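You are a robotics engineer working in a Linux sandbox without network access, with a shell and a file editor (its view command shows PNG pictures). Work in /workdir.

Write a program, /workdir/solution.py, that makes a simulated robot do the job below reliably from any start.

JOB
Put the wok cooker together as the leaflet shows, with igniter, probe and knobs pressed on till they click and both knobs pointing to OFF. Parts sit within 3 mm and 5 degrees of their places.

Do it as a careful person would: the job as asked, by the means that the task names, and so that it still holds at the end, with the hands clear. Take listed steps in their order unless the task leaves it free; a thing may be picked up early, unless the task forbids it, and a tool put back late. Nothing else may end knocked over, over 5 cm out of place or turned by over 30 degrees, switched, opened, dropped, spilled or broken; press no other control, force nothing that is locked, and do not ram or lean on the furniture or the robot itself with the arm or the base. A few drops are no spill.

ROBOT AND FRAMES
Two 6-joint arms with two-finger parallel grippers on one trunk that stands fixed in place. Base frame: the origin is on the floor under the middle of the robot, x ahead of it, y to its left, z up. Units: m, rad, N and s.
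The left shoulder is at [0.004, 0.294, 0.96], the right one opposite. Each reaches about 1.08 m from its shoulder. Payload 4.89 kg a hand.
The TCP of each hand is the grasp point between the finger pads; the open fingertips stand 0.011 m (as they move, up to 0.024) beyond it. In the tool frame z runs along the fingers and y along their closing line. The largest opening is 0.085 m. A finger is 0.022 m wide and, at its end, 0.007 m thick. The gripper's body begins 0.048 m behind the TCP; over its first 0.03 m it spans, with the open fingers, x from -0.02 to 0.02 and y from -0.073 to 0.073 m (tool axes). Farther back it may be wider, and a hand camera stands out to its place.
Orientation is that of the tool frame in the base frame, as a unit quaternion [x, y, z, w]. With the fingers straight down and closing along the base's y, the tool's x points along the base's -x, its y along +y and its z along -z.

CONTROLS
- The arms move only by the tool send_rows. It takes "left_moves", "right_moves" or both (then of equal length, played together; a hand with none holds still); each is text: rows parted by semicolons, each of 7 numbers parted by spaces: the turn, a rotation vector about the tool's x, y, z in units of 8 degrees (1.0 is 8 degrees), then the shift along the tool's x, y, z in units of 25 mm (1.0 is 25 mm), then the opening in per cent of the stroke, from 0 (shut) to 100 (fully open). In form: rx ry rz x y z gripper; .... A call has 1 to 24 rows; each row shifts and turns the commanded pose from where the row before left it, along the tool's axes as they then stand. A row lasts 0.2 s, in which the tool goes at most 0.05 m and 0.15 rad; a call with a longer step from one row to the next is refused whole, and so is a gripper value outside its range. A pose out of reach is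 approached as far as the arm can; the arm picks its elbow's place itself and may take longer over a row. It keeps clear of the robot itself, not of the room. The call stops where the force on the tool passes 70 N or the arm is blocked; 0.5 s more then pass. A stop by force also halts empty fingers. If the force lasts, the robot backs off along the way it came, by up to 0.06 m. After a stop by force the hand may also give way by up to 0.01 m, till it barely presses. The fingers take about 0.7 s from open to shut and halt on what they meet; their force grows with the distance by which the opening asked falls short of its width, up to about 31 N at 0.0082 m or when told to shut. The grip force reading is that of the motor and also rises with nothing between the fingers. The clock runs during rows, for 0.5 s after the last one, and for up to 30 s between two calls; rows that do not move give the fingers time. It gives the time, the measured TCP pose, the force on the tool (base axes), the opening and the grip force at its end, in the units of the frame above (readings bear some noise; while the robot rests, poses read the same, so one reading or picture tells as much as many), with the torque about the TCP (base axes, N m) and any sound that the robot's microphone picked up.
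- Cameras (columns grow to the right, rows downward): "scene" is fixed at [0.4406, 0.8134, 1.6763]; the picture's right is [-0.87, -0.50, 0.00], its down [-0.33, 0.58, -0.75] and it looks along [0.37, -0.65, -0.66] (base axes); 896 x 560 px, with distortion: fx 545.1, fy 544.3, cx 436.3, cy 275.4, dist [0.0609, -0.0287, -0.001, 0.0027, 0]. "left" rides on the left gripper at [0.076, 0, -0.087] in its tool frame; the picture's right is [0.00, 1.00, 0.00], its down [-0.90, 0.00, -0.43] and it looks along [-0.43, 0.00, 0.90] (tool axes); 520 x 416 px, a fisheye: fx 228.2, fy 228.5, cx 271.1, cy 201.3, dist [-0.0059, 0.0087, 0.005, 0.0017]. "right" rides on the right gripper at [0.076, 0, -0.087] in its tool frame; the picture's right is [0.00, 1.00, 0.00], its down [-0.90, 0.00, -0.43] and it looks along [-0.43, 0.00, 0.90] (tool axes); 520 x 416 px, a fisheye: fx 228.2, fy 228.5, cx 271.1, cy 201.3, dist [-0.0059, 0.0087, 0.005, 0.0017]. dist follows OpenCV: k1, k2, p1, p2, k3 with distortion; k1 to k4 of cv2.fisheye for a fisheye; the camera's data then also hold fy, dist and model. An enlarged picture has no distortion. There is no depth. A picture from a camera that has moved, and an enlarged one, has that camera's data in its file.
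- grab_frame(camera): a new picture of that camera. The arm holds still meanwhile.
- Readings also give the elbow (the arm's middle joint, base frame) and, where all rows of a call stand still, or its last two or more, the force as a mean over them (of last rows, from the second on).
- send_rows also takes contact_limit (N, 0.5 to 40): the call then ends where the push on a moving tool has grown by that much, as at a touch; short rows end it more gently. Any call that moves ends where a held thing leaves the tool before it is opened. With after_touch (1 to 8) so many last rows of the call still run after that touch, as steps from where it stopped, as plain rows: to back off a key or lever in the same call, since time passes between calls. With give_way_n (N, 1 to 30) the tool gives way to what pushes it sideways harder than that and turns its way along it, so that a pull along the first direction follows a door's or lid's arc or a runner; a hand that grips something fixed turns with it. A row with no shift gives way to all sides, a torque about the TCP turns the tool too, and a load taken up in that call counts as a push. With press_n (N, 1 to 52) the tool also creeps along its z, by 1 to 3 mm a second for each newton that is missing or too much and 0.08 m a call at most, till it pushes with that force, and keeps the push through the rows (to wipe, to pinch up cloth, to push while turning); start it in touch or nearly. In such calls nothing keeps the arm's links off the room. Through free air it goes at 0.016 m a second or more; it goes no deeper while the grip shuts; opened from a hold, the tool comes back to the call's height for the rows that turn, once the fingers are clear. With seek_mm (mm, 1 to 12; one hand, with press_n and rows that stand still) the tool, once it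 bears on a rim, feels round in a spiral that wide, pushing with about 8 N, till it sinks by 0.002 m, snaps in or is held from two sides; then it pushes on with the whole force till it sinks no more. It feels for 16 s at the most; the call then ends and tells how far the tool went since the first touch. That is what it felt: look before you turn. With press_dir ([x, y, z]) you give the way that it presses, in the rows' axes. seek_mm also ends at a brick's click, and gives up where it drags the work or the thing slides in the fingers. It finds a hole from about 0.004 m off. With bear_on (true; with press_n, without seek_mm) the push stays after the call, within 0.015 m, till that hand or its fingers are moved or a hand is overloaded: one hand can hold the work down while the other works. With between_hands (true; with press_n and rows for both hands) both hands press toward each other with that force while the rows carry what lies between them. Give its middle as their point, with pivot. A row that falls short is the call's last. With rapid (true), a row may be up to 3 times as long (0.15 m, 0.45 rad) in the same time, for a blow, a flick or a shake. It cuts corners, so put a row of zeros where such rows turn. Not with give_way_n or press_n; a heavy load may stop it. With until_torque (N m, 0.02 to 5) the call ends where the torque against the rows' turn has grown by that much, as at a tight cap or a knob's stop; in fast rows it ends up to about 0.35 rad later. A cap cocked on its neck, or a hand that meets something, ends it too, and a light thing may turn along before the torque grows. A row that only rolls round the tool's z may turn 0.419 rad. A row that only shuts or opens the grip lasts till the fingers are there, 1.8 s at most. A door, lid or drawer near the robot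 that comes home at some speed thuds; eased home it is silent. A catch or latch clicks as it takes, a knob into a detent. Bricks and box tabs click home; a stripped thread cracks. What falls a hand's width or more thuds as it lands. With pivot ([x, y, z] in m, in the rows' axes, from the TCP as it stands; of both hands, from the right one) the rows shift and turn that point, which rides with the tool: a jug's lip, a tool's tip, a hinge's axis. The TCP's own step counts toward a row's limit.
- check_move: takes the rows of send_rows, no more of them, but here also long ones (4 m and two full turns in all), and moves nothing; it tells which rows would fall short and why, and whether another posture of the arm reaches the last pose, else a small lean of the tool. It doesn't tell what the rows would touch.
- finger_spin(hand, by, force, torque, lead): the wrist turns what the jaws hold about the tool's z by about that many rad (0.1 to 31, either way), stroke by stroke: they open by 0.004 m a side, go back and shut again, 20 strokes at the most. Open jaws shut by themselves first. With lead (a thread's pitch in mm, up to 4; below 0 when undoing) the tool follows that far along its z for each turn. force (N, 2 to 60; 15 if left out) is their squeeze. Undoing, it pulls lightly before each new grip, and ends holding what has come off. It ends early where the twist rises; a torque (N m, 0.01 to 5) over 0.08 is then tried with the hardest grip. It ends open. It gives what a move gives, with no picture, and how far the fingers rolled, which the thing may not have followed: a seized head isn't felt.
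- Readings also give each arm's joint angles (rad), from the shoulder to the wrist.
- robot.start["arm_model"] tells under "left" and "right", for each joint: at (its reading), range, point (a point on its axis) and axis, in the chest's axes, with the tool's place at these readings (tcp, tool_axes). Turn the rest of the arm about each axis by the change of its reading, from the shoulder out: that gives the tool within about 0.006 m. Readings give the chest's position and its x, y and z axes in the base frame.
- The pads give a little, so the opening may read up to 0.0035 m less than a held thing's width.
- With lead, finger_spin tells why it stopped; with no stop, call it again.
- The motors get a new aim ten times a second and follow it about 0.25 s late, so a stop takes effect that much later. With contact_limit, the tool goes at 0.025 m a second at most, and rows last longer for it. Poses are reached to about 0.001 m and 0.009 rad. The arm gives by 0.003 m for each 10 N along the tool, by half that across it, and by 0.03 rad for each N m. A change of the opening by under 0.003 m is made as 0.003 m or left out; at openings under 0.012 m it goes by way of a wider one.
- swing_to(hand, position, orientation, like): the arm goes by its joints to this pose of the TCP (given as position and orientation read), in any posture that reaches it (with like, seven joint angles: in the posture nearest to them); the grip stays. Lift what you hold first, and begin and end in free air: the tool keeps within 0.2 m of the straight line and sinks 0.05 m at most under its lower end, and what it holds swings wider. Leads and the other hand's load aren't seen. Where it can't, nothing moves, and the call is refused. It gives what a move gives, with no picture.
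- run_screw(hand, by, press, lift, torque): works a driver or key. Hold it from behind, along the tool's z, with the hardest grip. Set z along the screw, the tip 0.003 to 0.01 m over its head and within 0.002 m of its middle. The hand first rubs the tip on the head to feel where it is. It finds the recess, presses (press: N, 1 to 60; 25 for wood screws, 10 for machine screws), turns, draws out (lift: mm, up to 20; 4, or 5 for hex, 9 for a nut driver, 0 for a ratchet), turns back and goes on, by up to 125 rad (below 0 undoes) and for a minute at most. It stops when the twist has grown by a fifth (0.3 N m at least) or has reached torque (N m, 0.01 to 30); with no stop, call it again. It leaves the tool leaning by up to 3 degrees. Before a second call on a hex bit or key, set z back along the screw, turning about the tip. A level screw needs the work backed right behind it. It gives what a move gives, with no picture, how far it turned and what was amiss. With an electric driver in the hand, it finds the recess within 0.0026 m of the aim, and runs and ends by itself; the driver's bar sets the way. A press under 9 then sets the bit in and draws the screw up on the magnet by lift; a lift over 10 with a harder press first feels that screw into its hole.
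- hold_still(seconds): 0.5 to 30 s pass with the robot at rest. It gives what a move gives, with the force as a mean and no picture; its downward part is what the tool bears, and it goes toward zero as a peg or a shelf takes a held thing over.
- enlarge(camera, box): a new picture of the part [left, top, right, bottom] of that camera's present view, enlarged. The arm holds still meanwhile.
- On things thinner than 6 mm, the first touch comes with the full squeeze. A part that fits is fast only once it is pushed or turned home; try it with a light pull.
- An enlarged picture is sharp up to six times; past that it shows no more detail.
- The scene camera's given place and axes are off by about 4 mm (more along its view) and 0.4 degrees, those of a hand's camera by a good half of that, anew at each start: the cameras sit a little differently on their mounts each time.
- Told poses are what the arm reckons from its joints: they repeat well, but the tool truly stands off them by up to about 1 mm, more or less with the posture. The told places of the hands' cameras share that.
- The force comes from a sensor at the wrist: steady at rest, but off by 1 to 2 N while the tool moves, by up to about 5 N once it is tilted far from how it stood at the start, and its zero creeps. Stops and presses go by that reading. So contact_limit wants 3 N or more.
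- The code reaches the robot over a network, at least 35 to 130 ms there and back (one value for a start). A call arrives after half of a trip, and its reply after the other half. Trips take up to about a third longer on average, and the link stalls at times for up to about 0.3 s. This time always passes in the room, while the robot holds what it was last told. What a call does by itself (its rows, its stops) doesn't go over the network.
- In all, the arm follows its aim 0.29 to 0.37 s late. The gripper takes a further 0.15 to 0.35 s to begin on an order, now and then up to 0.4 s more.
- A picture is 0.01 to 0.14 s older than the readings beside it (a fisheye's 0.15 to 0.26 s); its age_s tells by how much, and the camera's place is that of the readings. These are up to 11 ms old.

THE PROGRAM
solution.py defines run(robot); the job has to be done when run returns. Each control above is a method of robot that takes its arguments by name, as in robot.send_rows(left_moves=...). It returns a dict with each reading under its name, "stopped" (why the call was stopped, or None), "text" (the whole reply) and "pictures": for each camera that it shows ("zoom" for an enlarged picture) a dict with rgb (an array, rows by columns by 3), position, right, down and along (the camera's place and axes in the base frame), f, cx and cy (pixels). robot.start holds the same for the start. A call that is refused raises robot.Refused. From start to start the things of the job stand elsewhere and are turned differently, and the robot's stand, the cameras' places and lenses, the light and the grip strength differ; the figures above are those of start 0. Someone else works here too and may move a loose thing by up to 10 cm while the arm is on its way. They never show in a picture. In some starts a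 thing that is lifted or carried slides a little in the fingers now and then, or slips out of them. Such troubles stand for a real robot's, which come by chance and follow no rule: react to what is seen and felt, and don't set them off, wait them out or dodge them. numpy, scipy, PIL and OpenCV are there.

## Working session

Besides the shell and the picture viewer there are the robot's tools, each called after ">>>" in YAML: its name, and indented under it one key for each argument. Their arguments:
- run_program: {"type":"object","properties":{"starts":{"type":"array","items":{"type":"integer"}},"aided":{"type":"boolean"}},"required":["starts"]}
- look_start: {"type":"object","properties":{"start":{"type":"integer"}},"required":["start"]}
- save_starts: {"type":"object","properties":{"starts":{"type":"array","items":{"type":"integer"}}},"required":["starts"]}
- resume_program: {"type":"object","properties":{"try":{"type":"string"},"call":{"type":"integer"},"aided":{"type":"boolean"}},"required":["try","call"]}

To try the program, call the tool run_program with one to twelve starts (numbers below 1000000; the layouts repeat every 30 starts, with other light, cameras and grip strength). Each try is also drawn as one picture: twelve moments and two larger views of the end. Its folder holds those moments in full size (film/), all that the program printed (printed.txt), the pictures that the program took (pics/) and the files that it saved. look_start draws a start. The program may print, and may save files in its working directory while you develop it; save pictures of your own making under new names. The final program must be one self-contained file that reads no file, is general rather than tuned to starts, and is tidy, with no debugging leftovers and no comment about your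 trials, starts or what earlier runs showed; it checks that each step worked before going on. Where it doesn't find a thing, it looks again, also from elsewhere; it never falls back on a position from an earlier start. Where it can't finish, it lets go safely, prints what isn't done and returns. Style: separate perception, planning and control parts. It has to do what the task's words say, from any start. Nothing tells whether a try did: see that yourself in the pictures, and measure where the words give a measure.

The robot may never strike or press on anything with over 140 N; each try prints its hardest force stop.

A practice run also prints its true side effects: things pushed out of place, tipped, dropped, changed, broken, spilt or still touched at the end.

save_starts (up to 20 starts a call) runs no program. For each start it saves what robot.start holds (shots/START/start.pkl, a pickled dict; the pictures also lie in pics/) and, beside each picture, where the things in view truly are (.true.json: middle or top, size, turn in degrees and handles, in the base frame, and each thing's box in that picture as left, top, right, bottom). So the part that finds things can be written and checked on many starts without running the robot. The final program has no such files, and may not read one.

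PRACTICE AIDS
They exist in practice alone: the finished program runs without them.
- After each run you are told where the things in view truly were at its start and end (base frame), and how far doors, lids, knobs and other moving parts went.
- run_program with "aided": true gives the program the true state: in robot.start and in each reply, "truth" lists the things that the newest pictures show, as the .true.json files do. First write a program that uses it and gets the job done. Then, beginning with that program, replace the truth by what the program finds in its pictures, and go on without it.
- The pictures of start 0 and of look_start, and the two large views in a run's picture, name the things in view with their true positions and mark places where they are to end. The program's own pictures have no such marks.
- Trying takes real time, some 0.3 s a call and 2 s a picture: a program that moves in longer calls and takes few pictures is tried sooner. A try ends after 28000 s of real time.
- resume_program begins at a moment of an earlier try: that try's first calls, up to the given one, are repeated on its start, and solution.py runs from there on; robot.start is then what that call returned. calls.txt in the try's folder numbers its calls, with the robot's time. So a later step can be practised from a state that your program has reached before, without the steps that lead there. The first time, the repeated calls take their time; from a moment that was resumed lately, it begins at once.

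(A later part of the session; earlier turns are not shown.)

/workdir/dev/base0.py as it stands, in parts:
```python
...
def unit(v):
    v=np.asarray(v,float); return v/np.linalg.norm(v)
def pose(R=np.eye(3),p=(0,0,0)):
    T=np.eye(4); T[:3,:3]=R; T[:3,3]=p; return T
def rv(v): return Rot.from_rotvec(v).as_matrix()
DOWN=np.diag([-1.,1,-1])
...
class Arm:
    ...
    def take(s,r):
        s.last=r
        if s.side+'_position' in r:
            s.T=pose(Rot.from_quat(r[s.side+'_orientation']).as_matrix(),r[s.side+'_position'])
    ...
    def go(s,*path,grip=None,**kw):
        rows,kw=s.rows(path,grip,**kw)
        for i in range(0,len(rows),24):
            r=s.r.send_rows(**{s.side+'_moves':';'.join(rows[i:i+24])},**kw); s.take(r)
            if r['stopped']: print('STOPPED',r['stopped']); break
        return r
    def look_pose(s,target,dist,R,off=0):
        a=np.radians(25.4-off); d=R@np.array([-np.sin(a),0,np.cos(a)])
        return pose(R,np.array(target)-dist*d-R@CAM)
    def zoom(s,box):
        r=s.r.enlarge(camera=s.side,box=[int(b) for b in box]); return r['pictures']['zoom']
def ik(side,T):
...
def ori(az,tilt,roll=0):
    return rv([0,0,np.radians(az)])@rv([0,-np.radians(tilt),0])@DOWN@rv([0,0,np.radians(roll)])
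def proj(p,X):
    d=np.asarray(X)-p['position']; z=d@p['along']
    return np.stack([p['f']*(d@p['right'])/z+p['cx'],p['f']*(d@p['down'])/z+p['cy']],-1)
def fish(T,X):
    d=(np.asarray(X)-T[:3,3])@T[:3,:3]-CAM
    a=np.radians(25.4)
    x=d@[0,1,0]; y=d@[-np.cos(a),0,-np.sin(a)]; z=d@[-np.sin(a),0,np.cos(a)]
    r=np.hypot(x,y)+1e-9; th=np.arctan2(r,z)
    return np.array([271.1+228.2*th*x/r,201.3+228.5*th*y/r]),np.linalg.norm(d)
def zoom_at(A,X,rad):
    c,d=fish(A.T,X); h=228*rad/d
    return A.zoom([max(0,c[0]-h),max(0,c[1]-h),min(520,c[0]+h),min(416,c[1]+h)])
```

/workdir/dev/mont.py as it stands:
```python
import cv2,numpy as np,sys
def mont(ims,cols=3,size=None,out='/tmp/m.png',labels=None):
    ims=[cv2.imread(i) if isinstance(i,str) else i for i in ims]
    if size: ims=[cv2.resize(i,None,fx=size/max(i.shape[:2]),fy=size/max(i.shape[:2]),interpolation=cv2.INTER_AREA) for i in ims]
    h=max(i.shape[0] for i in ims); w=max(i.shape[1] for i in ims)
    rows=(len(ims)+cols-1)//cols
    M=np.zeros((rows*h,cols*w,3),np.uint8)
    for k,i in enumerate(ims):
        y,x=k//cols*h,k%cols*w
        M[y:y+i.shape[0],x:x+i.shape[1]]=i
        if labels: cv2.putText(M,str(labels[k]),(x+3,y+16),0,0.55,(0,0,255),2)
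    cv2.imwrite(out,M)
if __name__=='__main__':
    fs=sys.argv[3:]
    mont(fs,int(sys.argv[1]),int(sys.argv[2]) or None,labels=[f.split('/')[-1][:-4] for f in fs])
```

View /tmp/m.png

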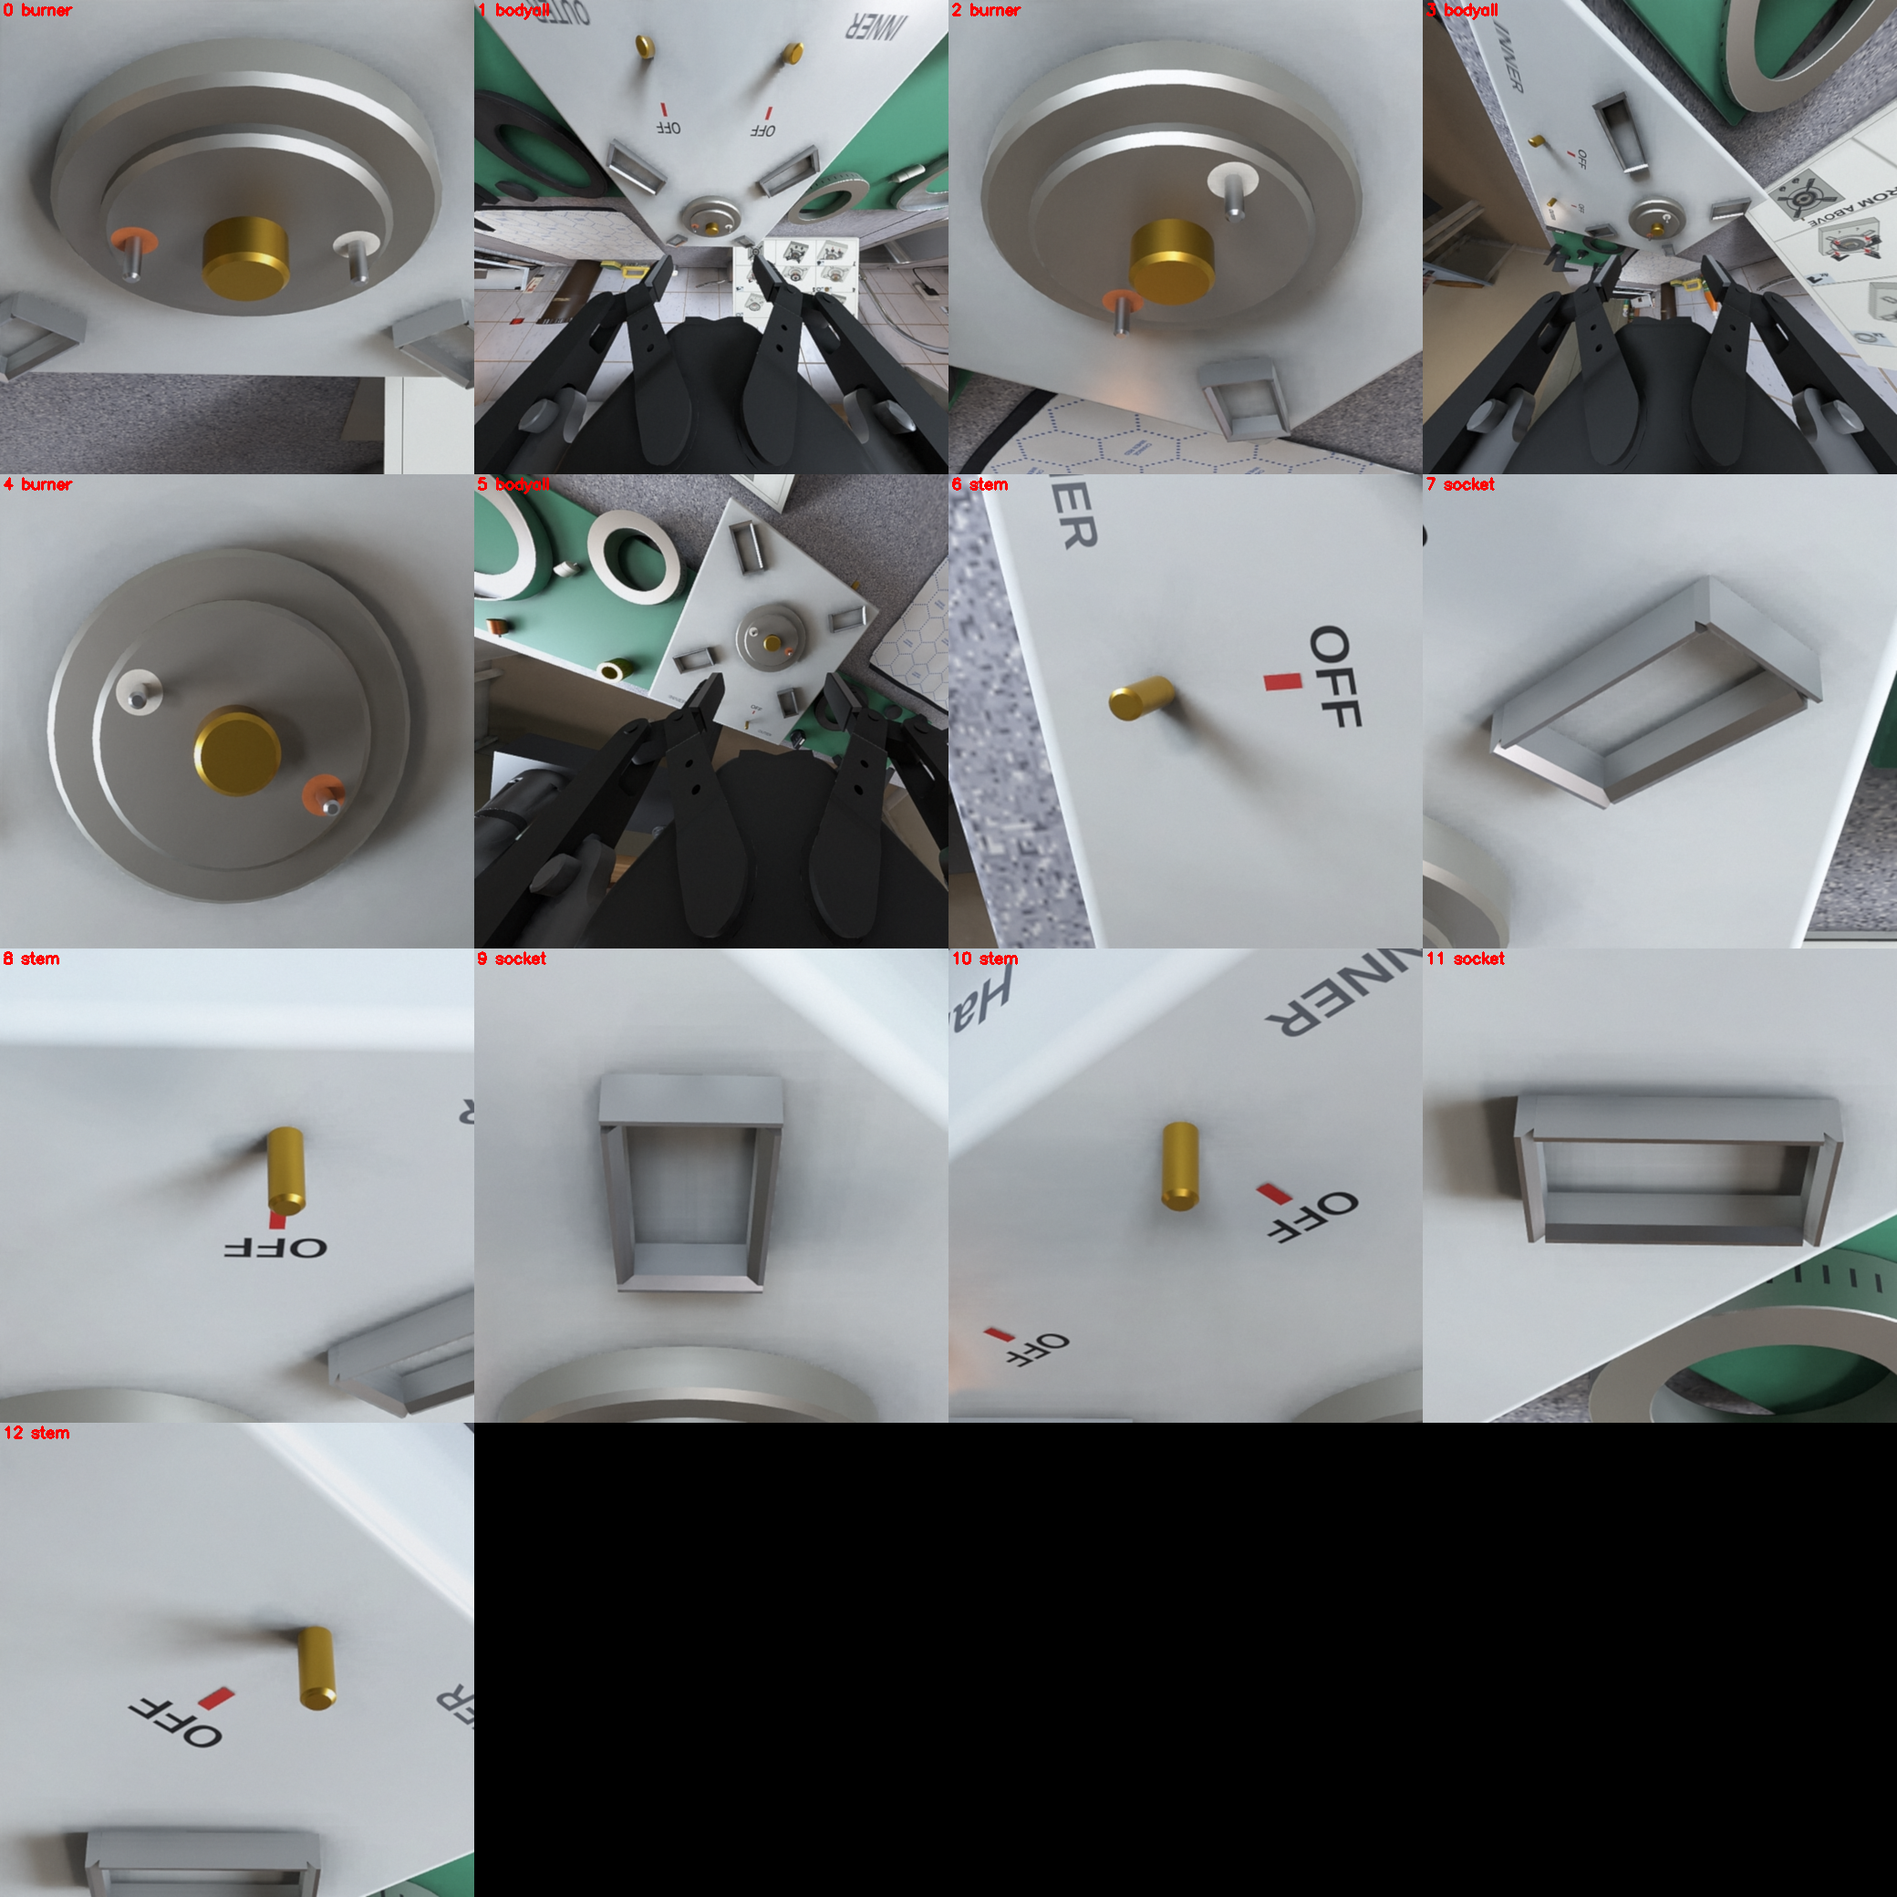

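View /tmp/m2.png

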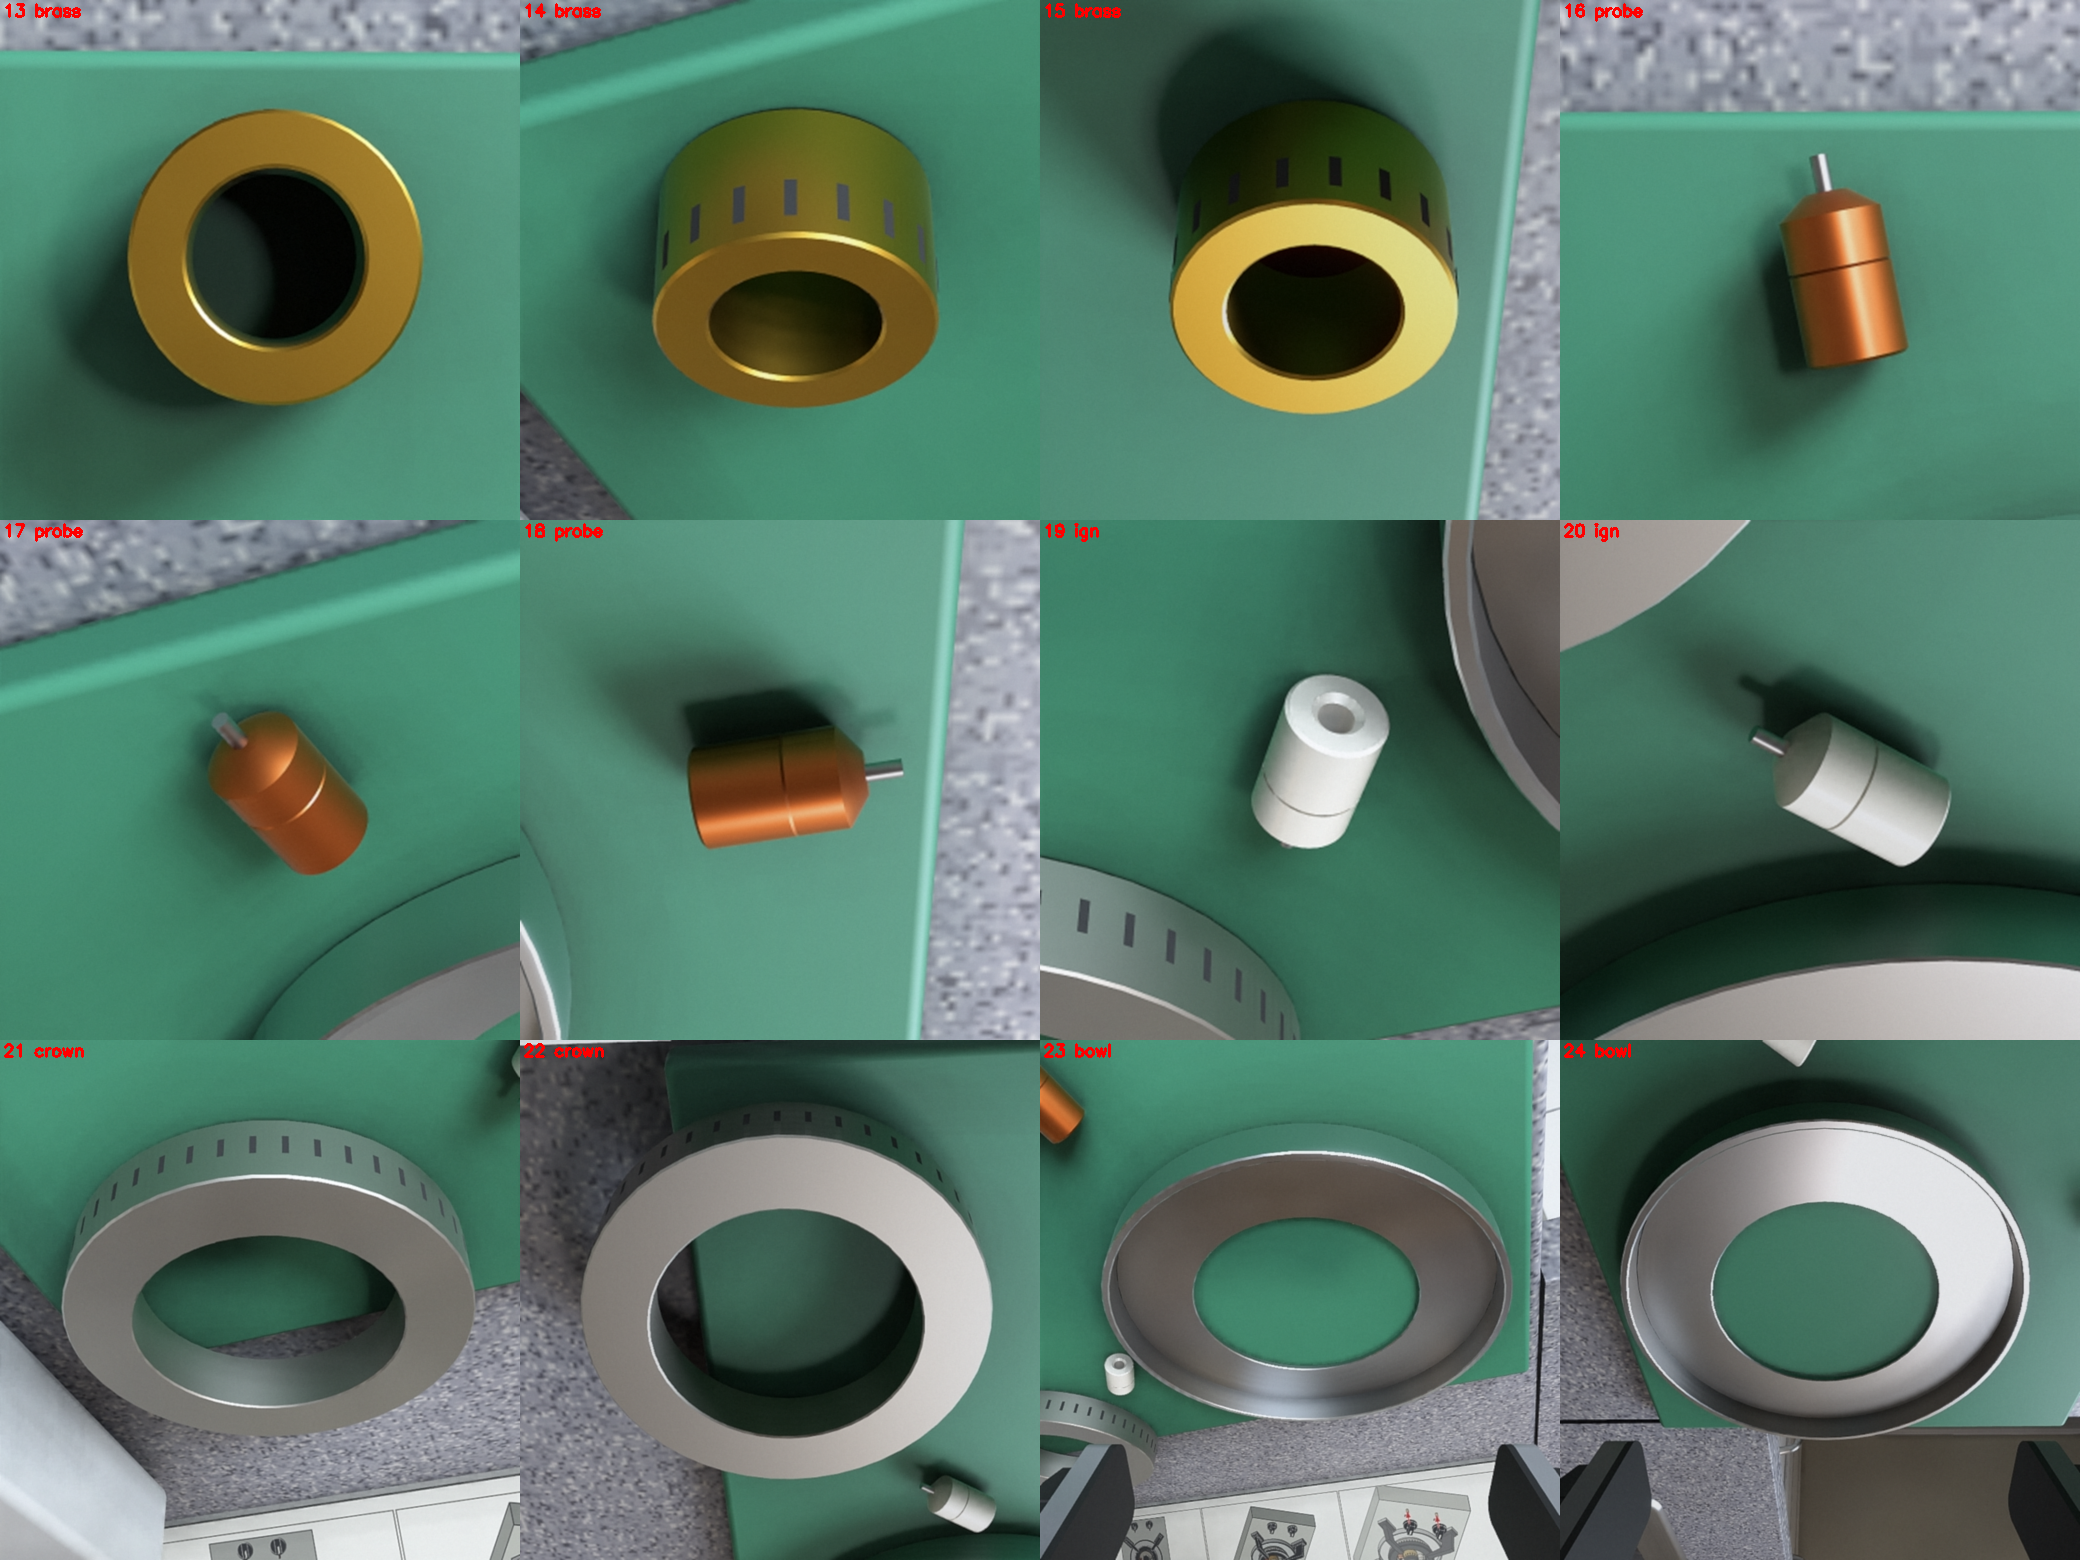

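View /tmp/m3.png

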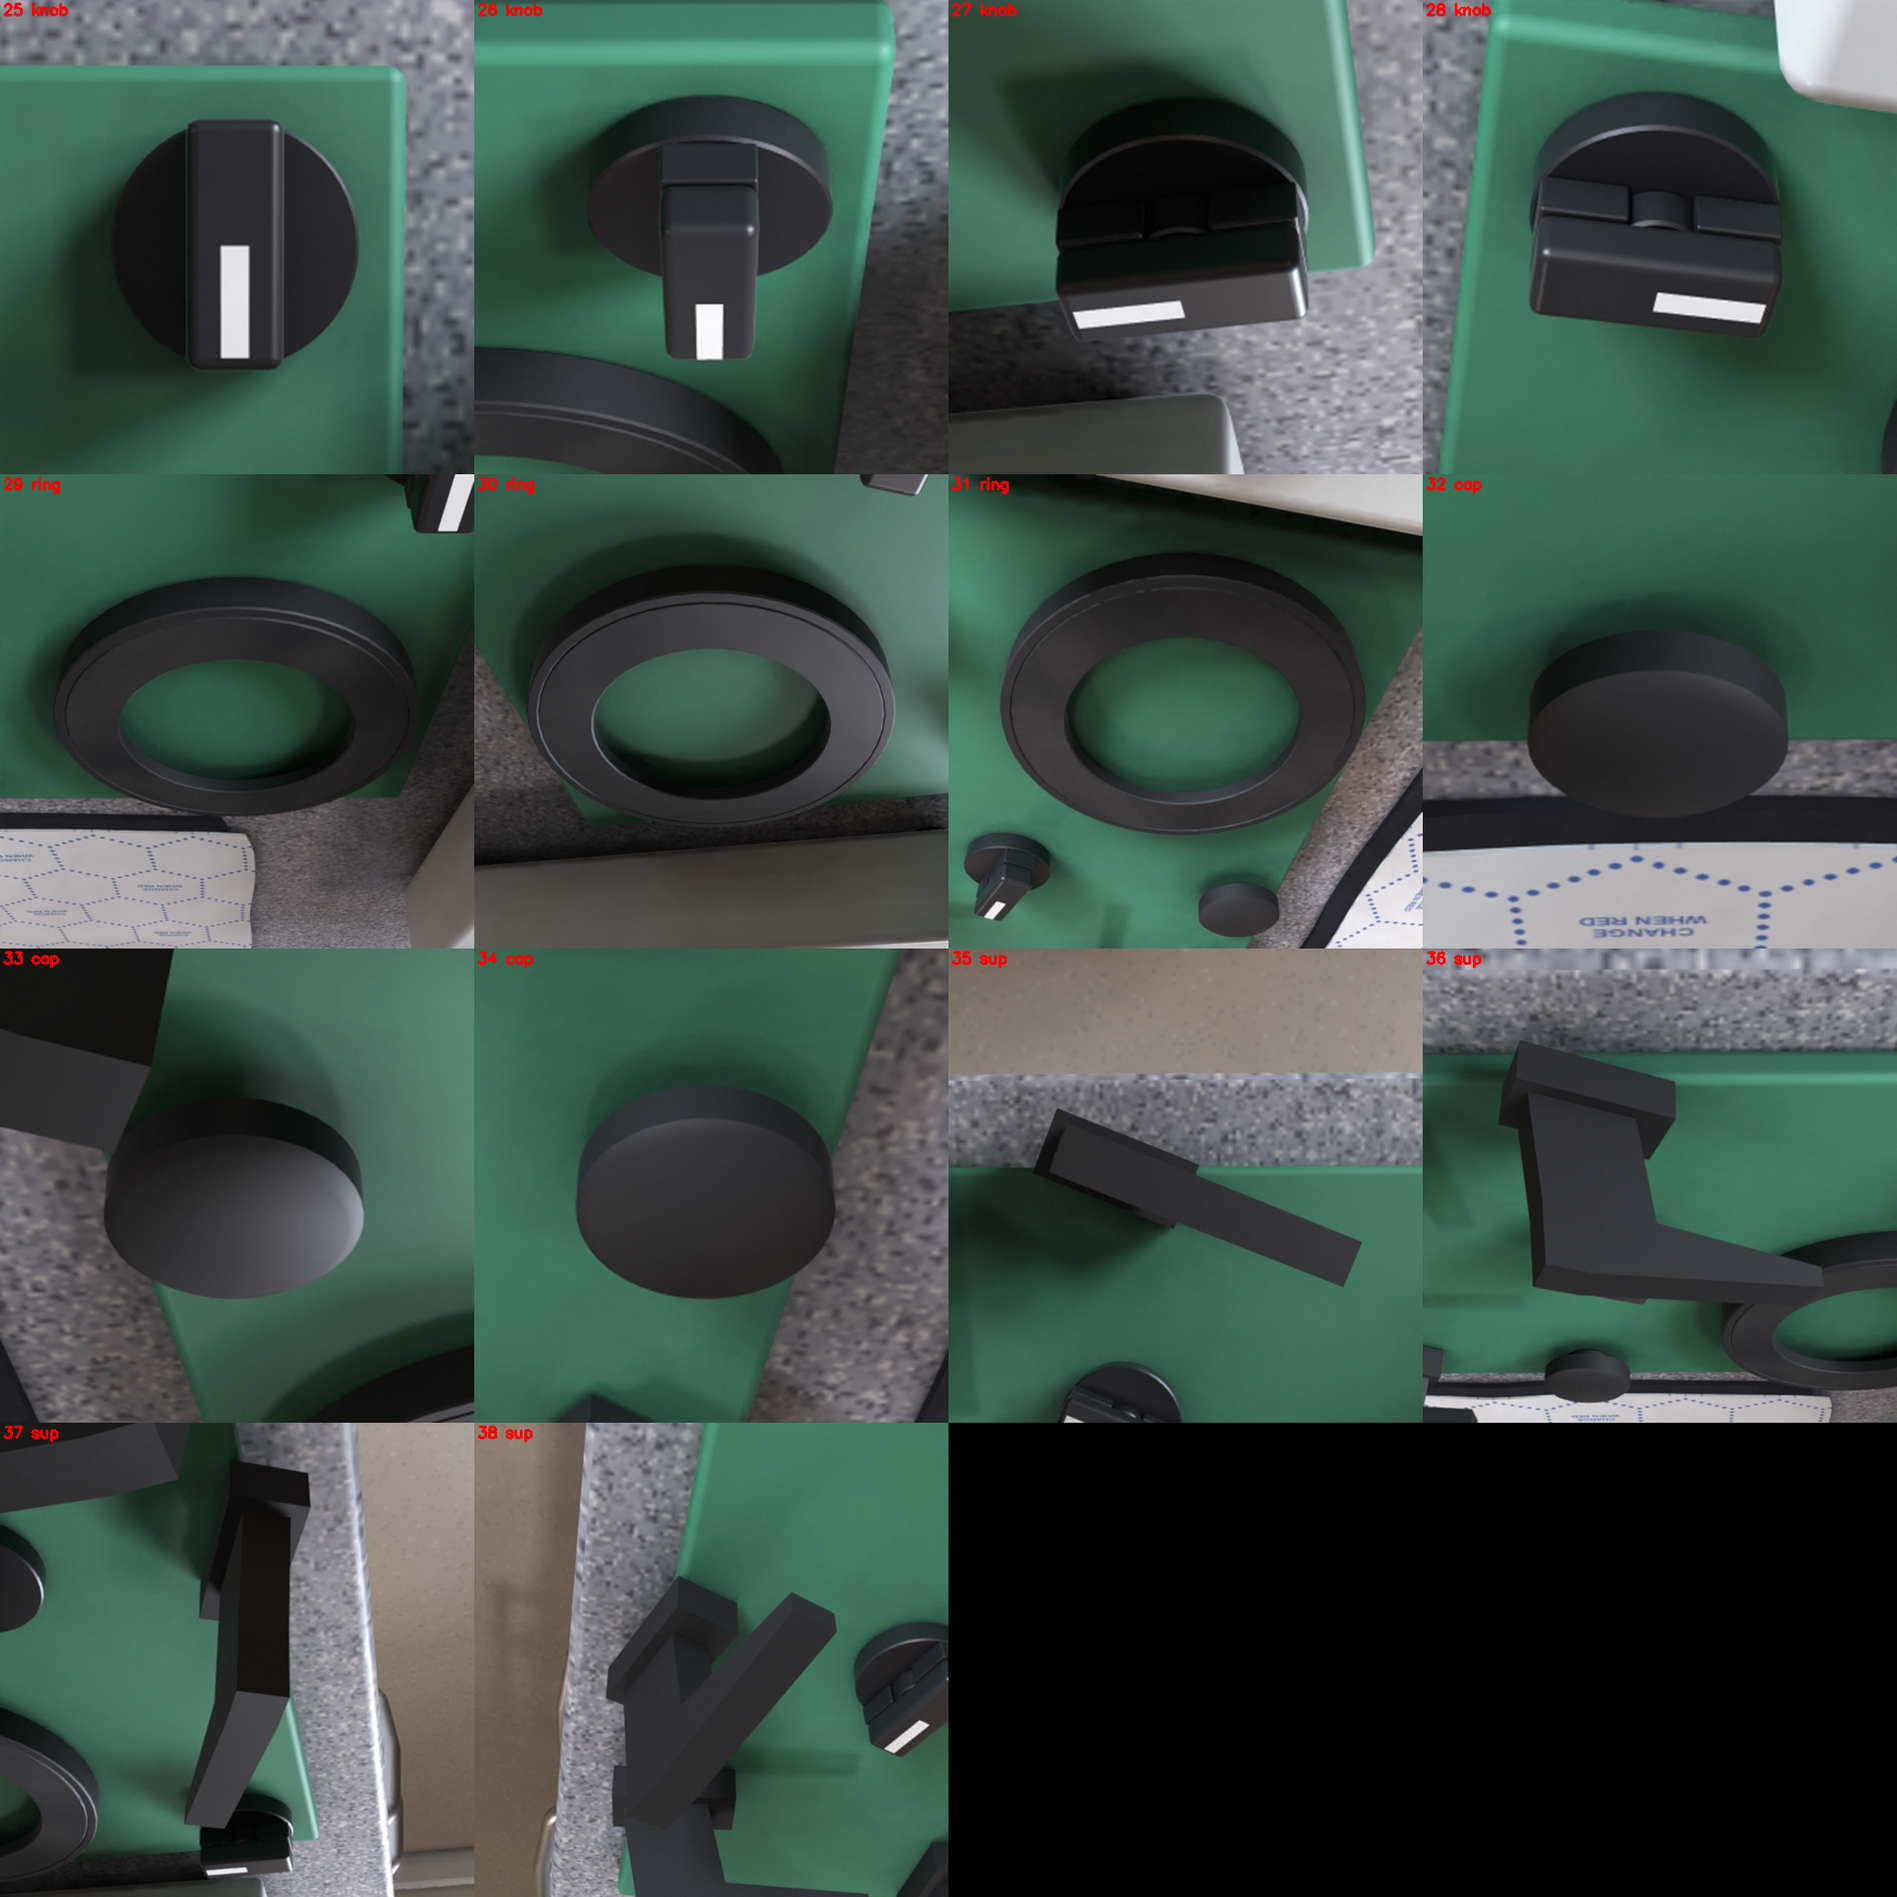

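```bash
cd /workdir; python3 - <<'E'
import pickle,numpy as np
from scipy.spatial.transform import Rotation as Rot
for side in ('left','right'):
    P=[];A=[]
    for i in range(30):
        s=pickle.load(open(f'shots/{i}/start.pkl','rb')); p=s['pictures'][side]
        R=Rot.from_quat(s[side+'_orientation']).as_matrix()
        P.append(R.T@(p['position']-s[side+'_position'])); A.append(R.T@np.stack([p['right'],p['down'],p['along']],1))
    print(np.mean(P,0),np.std(P,0)); print(np.mean(A,0).round(5),np.std(A,0).max())
L=pickle.load(open('runs/005_start0/log.pkl','rb'))
P=[];A=[]
for l in L:
    p=l['pic'];R=l['T'][:3,:3]
    P.append(R.T@(p['position']-l['T'][:3,3])); A.append(R.T@np.stack([p['right'],p['down'],p['along']],1))
print(np.mean(P,0),np.std(P,0)); print(np.mean(A,0).round(5),np.std(A,0).max())
print([ (pickle.load(open(f'shots/{i}/start.pkl','rb'))['pictures']['left']['cx'],pickle.load(open(f'shots/{i}/start.pkl','rb'))['pictures']['right']['dist'][0]) for i in range(4)])
E
cat dev/base0.py > solution.py; cat >> solution.py <<'E'
def run(robot):
    L=Arm(robot,'left'); R=Arm(robot,'right')
    log=[]
    X=np.array([0.6,0.1,1.15])
    L.go(pose(DOWN,X))
    def rep(r,n): print(n,r['clock'],r['left_position'],r['left_orientation'],r['left_opening'],r['left_grip_force'],r['left_force'])
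    rep(L.last,'go')
    for row in ['0 0 0 0 0 0 100']*3+['0 0 0 0.02 0 0 100']*3+['0 0 0 -0.02 0 0 100']*2+['0 0 0 0 0.008 0 100']*3+['0 0.03 0 0 0 0 100']*2:
        r=robot.send_rows(left_moves=row); L.take(r); rep(r,row)
    for k in range(2): r=robot.hold_still(seconds=0.5); rep(r,'hold')
    G=R.look_pose(X+[0,0,0.06],0.33,ori(90,64.6),0)
    print(ik('right',G))
    R.go(G); R.take(robot.hold_still(seconds=0.5)); print(R.T[:3,3]-G[:3,3])
    for roll,g in ((0,100),(90,100),(90,60),(90,30),(90,15),(90,0)):
        L.go(pose(ori(0,0,roll),X),grip=g); r=robot.hold_still(seconds=0.5); L.take(r); rep(r,g)
        for nm,x,rad in ([('all',X+[0,0,0.1],0.16)] if g==100 else [])+[('tip',X+[0,0,0.02],0.075)]:
            z=zoom_at(R,x,rad); log.append(dict(name=nm,side='right',T=R.T.copy(),TL=L.T.copy(),pic=z,opening=r['left_opening']))
        z=L.zoom([150,150,392,392]); log.append(dict(name='own',side='left',T=L.T.copy(),pic=z,opening=r['left_opening']))
    pickle.dump(log,open('log.pkl','wb'))
E
```

```text
[ 7.57682155e-02  2.41279536e-06 -8.71903998e-02] [0.00070349 0.00062288 0.00017272]
[[-1.0000e-05 -9.0260e-01 -4.3046e-01]
 [ 1.0000e+00  1.5000e-04 -3.2000e-04]
 [ 3.3000e-04 -4.3046e-01  9.0259e-01]] 0.0010890382586195644
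[ 7.57406594e-02  8.83533997e-06 -8.64271727e-02] [0.00017369 0.00018724 0.00015502]
[[-1.0000e-04 -9.0264e-01 -4.3041e-01]
 [ 1.0000e+00 -8.0000e-05 -3.0000e-05]
 [-0.0000e+00 -4.3041e-01  9.0264e-01]] 0.0010933499219889595
[ 7.55177908e-02 -4.23625051e-05 -8.68321947e-02] [0.00043446 0.00038244 0.00028798]
[[-3.40000e-04 -9.02730e-01 -4.30220e-01]
 [ 1.00001e+00 -2.80000e-04 -2.10000e-04]
 [ 7.00000e-05 -4.30220e-01  9.02720e-01]] 0.0008298056740380398
[(271.1, np.float64(-0.0059)), (271.1, np.float64(-0.0059)), (271.1, np.float64(-0.0059)), (271.1, np.float64(-0.0059))]
```

>>> run_program:
  starts: [0]

```text
start 0: the program ran to its end; ended at 38 s after 44 calls; force stops 0; side effects: none; picture: runs/006_start0/film.png
truly, at the start (base frame, m): wok cooker body middle [0.845, 0.038, 0.945], turned -91.0 degrees; drip bowl middle [0.792, 0.445, 0.92], turned -90.0 degrees; large grey crown middle [0.863, 0.25, 0.922], turned 179.0 degrees; small brass crown middle [0.679, 0.241, 0.923], turned -128.0 degrees; black flame ring middle [0.791, -0.187, 0.918], turned -90.0 degrees; black flame cap middle [0.839, -0.307, 0.92], turned -94.0 degrees; wok support finger middle [0.862, -0.402, 0.944], turned 151.0 degrees; wok support finger middle [0.782, -0.388, 0.944], turned -90.0 degrees; wok support finger middle [0.685, -0.365, 0.944], turned -173.0 degrees; wok support finger middle [0.659, -0.273, 0.944], turned -112.0 degrees; white igniter middle [0.808, 0.333, 0.919], turned 148.0 degrees; copper flame probe middle [0.671, 0.404, 0.919], turned 6.0 degrees; black gas knob middle [0.678, -0.142, 0.924], turned -90.0 degrees; black gas knob middle [0.729, -0.293, 0.924], turned 158.0 degrees; small drying board middle [0.755, -0.285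, 0.906], turned -90.0 degrees
truly, at the end (base frame, m): wok cooker body middle [0.845, 0.038, 0.945], turned -91.0 degrees; drip bowl middle [0.792, 0.445, 0.92], turned -90.0 degrees; large grey crown middle [0.863, 0.25, 0.922], turned 179.0 degrees; small brass crown middle [0.679, 0.241, 0.923], turned -128.0 degrees; black flame ring middle [0.791, -0.187, 0.918], turned -90.0 degrees; black flame cap middle [0.839, -0.307, 0.92], turned -94.0 degrees; wok support finger middle [0.862, -0.402, 0.944], turned 151.0 degrees; wok support finger middle [0.782, -0.388, 0.944], turned -90.0 degrees; wok support finger middle [0.685, -0.365, 0.944], turned -173.0 degrees; wok support finger middle [0.659, -0.273, 0.944], turned -112.0 degrees; white igniter middle [0.808, 0.333, 0.919], turned 148.0 degrees; copper flame probe middle [0.671, 0.404, 0.919], turned 6.0 degrees; black gas knob middle [0.678, -0.142, 0.924], turned -90.0 degrees; black gas knob middle [0.729, -0.293, 0.924], turned 158.0 degrees; large drying board middle [0.77, 0.362, 0.906], turned -90.0 degrees; small drying board middle [0.755, -0.285, 0.906], turned -90.0 degrees
go 1.5 [0.6003, 0.1001, 1.1506] [0.001, 1.0, 0.0, -0.001] 0.0853 0.0 [-1.4, 0.3, -0.6]
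0 0 0 0 0 0 100 2.4 [0.6003, 0.1002, 1.1502] [0.001, 1.0, 0.0, 0.0] 0.0853 0.1 [-1.1, 0.6, -0.5]
0 0 0 0 0 0 100 3.3 [0.6003, 0.1002, 1.1503] [0.001, 1.0, 0.0, 0.0] 0.0853 0.1 [-1.1, 0.3, -0.2]
0 0 0 0 0 0 100 4.2 [0.6003, 0.1002, 1.1503] [0.001, 1.0, 0.0, 0.0] 0.0853 0.1 [-1.1, 0.5, 0.2]
0 0 0 0.02 0 0 100 5.1 [0.6003, 0.1002, 1.1503] [0.001, 1.0, 0.0, 0.0] 0.0853 0.1 [-1.1, 0.5, 0.0]
0 0 0 0.02 0 0 100 6.0 [0.5987, 0.1004, 1.1503] [0.001, 1.0, 0.0, 0.0] 0.0853 0.1 [-0.5, 0.5, -0.7]
0 0 0 0.02 0 0 100 6.8 [0.5988, 0.1004, 1.1502] [0.001, 1.0, 0.0, 0.0] 0.0853 0.0 [-0.3, 0.3, -0.3]
0 0 0 -0.02 0 0 100 7.7 [0.5988, 0.1004, 1.1502] [0.001, 1.0, 0.0, 0.0] 0.0853 0.1 [-0.6, 0.2, -0.6]
0 0 0 -0.02 0 0 100 8.6 [0.5988, 0.1004, 1.1502] [0.001, 1.0, 0.0, 0.0] 0.0853 0.1 [-0.2, 0.3, -0.4]
0 0 0 0 0.008 0 100 9.5 [0.5988, 0.1004, 1.1502] [0.001, 1.0, 0.0, 0.0] 0.0853 0.0 [-0.3, 0.0, -0.4]
0 0 0 0 0.008 0 100 10.4 [0.5997, 0.1011, 1.1501] [0.001, 1.0, 0.0, 0.0] 0.0853 0.1 [-1.1, 0.2, -0.5]
0 0 0 0 0.008 0 100 11.3 [0.5997, 0.1011, 1.1501] [0.001, 1.0, 0.0, 0.0] 0.0853 0.1 [-0.7, -0.3, -0.8]
0 0.03 0 0 0 0 100 12.2 [0.5997, 0.1011, 1.1501] [0.001, 1.0, 0.0, 0.0] 0.0853 0.0 [-0.8, -0.2, -0.6]
0 0.03 0 0 0 0 100 13.1 [0.5998, 0.1012, 1.1503] [0.001, 1.0, -0.002, -0.003] 0.0853 0.0 [-1.3, 0.6, -1.3]
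hold 14.2 [0.5997, 0.1012, 1.1501] [0.001, 1.0, -0.002, -0.003] 0.0853 0.0 [-1.3, 0.7, -0.9]
hold 15.3 [0.5997, 0.1012, 1.1501] [0.001, 1.0, -0.002, -0.003] 0.0853 0.0 [-1.4, 0.8, -1.0]
[-0.09607125  0.09423345  0.          1.52294312  1.41784474  0.45292781
 -1.79179457]
[-2.00000000e-04  1.07593823e-05  4.63874348e-04]
100 21.9 [0.5993, 0.0995, 1.1502] [0.001, 1.0, 0.004, -0.003] 0.0853 0.1 [-0.6, 0.0, -0.2]
100 26.4 [0.6008, 0.1004, 1.1495] [0.705, 0.709, -0.002, 0.002] 0.0853 0.0 [-0.4, -0.1, 0.0]
60 29.3 [0.5998, 0.0997, 1.1504] [0.708, 0.706, 0.003, 0.003] 0.0511 0.0 [-0.8, 0.4, -0.5]
30 32.1 [0.5997, 0.0999, 1.1496] [0.708, 0.706, 0.0, -0.002] 0.0252 0.1 [-1.1, 0.7, -0.5]
15 34.9 [0.6009, 0.1002, 1.1505] [0.705, 0.709, 0.0, -0.003] 0.0122 0.1 [-0.9, 0.4, -0.4]
0 37.7 [0.5992, 0.1003, 1.1498] [0.708, 0.706, -0.002, 0.003] 0.0 23.2 [-1.1, 0.1, 0.0]
```

```bash
cd /workdir; cat > /tmp/a.py <<'E'
import sys; sys.path.insert(0,'dev')
from mont import *; import pickle
from base0 import *
L=pickle.load(open('runs/006_start0/log.pkl','rb'))
out=[];lab=[]
for i,l in enumerate(L):
    im=l['pic']['rgb'][...,::-1].copy()
    if l['name']!='own':
        T=l['TL']; st=0.02 if l['name']=='all' else 0.01
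        ax=0 if abs(T[0,0])>0.9 else 1
        for a in np.arange(-0.12,0.121,st):
            for b in np.arange(-0.26,0.041,st):
                p=np.array([0,0,b,1.]);p[ax]=a
                u=proj(l['pic'],(T@p)[:3]); cv2.circle(im,tuple(int(round(x)) for x in u),1,(0,0,255) if abs(a)>1e-6 and abs(b)>1e-6 else (0,255,255),-1)
    if i in (0,1,3,4,2,10,12,13): out.append(im);lab.append(f"{i} {l['name']} {l['opening']}")
mont(out,4,480,labels=lab)
E
python3 /tmp/a.py
```

```text
(no output)
```

View /tmp/m.png

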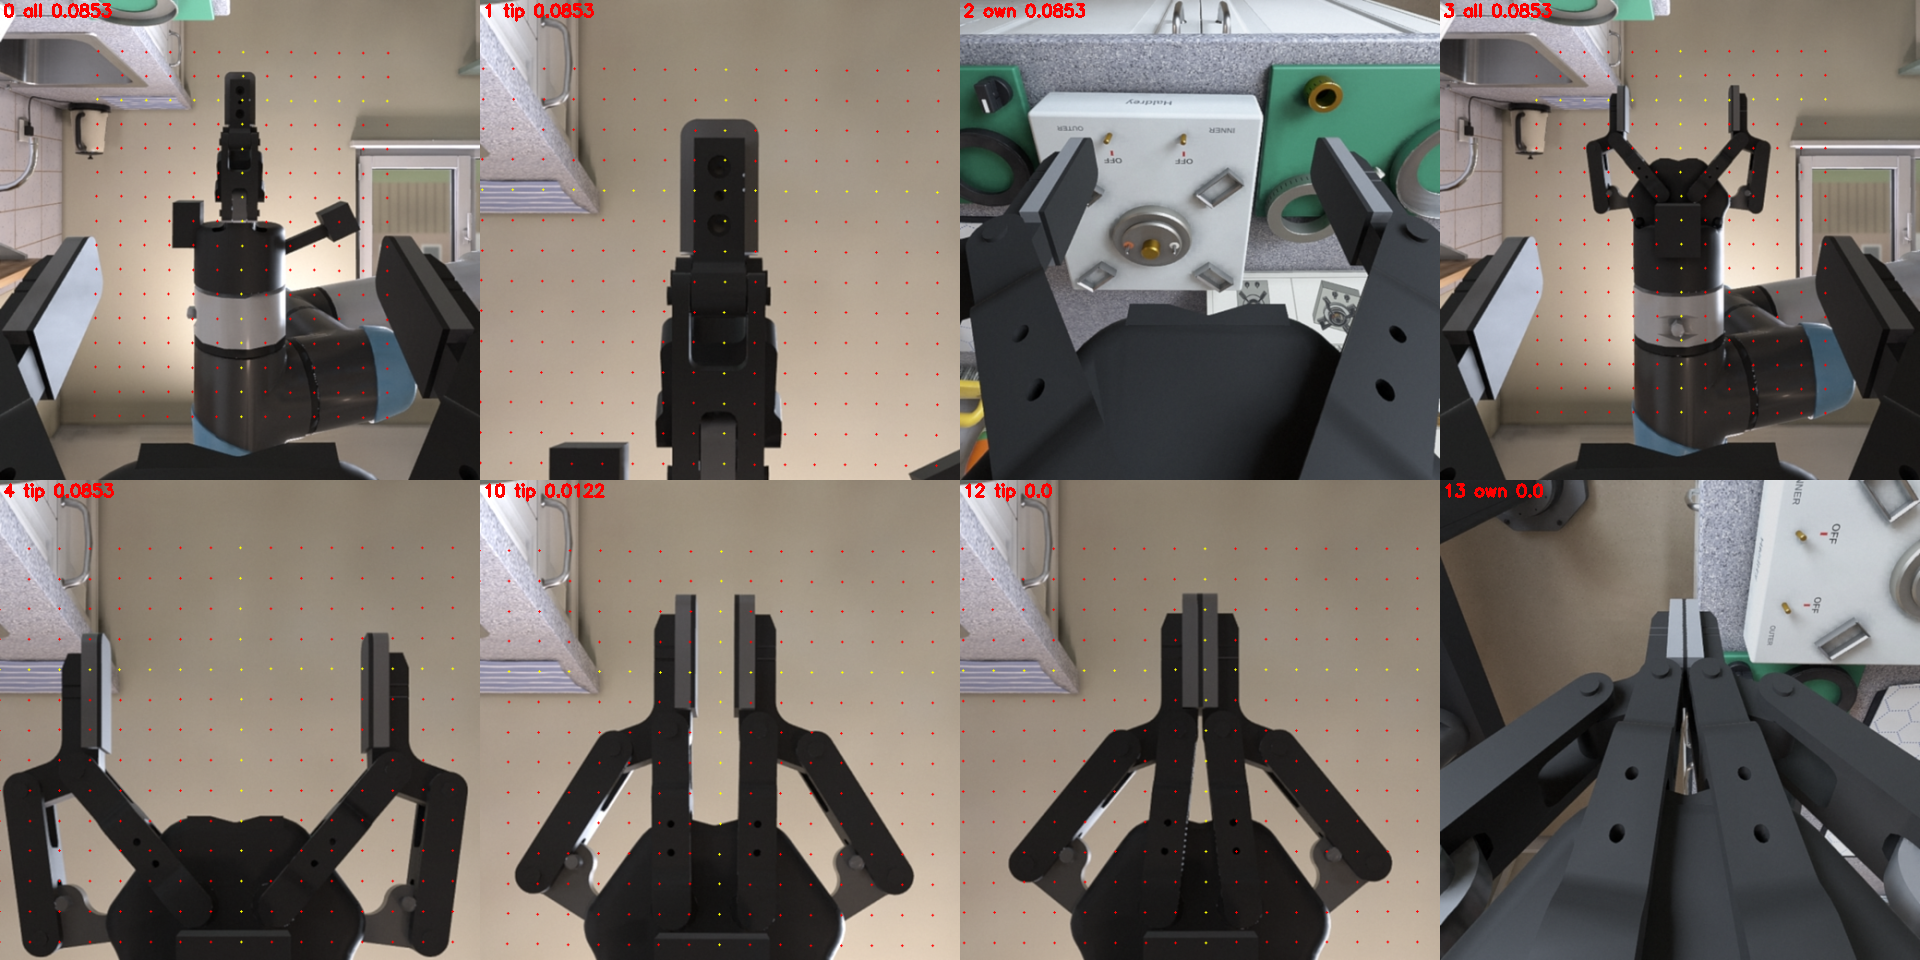

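```bash
cd /workdir; cat dev/base0.py > solution.py; cat >> solution.py <<'E'
def aim(A,X,az,el,dist,off,roll0=None):
    best=None
    for de in range(0,50,5):
      for da in ((0,) if el>=88 and de==0 else (0,-15,15,-30,30)):
        d=np.array([np.cos(np.radians(el))*np.cos(np.radians(az+da)),np.cos(np.radians(el))*np.sin(np.radians(az+da)),-np.sin(np.radians(el))])
        d=unit(d+np.array([np.tan(np.radians(de)),0,0]))
        for roll in (range(-165,166,15) if roll0 is None else [roll0]):
            ax=np.cross([0,0,-1],d); n=np.linalg.norm(ax)
            R=(rv(ax/n*np.arcsin(min(n,1))) if n>1e-6 else np.eye(3))@DOWN@rv([0,0,np.radians(roll)])@rv([0,np.radians(25.4-off),0])
            G=A.look_pose(X,dist,R,off); q=ik(A.side,G)
            if q is None or q[3]<0.35 or abs(q[6])>2.8 or G[2,3]<1.04 or not 0.3<q[5]<2.84: continue
            c=de+abs(da)*0.3+abs(roll)*0.03
            if best is None or c<best[0]: best=(c,G)
    return None if best is None else best[1]
def run(robot):
    L=Arm(robot,'left'); R=Arm(robot,'right'); log=[]; errs=[]
    th={}
    b=[t for t in robot.start['truth'] if t['name']=='wok cooker body'][0] if isinstance(robot.start['truth'],list) else None
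    if b is None:
        print(robot.start['truth']); return
    c=np.array(b['centre'])-[0.012*np.sign(-b['yaw']),0,0]; bur=c+[0.035*np.sign(-b['yaw']),0,0]; bur[2]=0.97
    def snap(A,name,G,box=None,X=None,rad=None):
        if G is None: print('none',name); return
        A.go(G); A.take(robot.hold_still(seconds=0.5)); errs.append(A.T[:3,3]-G[:3,3]); Tm=A.T.copy(); A.T=G.copy()
        if box is None:
            cc,d=fish(G,X); h=228*np.arctan(rad/d); box=[max(0,cc[0]-h),max(0,cc[1]-h),min(520,cc[0]+h),min(416,cc[1]+h)]
        r=robot.enlarge(camera=A.side,box=[int(v) for v in box])
        log.append(dict(name=name,side=A.side,T=Tm,pic=r['pictures']['zoom'],truth=r.get('truth')))
    def pads(A):
        r=robot.enlarge(camera=A.side,box=[150,190,392,330]); log.append(dict(name='pads',side=A.side,T=A.T.copy(),pic=r['pictures']['zoom'],opening=A.last[A.side+'_opening']))
    snap(L,'over',pose(ori(-10,15),[0.62,0.2,1.27]),[121,40,421,260]); pads(L)
    snap(L,'body',aim(L,bur,-10,65,0.3,15),X=bur,rad=0.17)
    lb=c+[-0.08,0.33,0]; lb[2]=0.91
    for az,el in ((0,90),(-70,60),(0,55)):
        snap(L,'left',aim(L,lb,az,el,0.4,18),X=lb,rad=0.23)
    L.go(pose(DOWN,[0.45,0.45,1.25]))
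    rb=c+[-0.09,-0.32,0]; rb[2]=0.92
    for az,el in ((0,90),(70,58),(0,50),(-70,58)):
        snap(R,'right',aim(R,rb,az,el,0.4,18),X=rb,rad=0.24)
    pads(R)
    pickle.dump(log,open('log.pkl','wb'))
    print(np.abs(np.array(errs)*1000).round(1).max(1))
E
```

```text
(no output)
```

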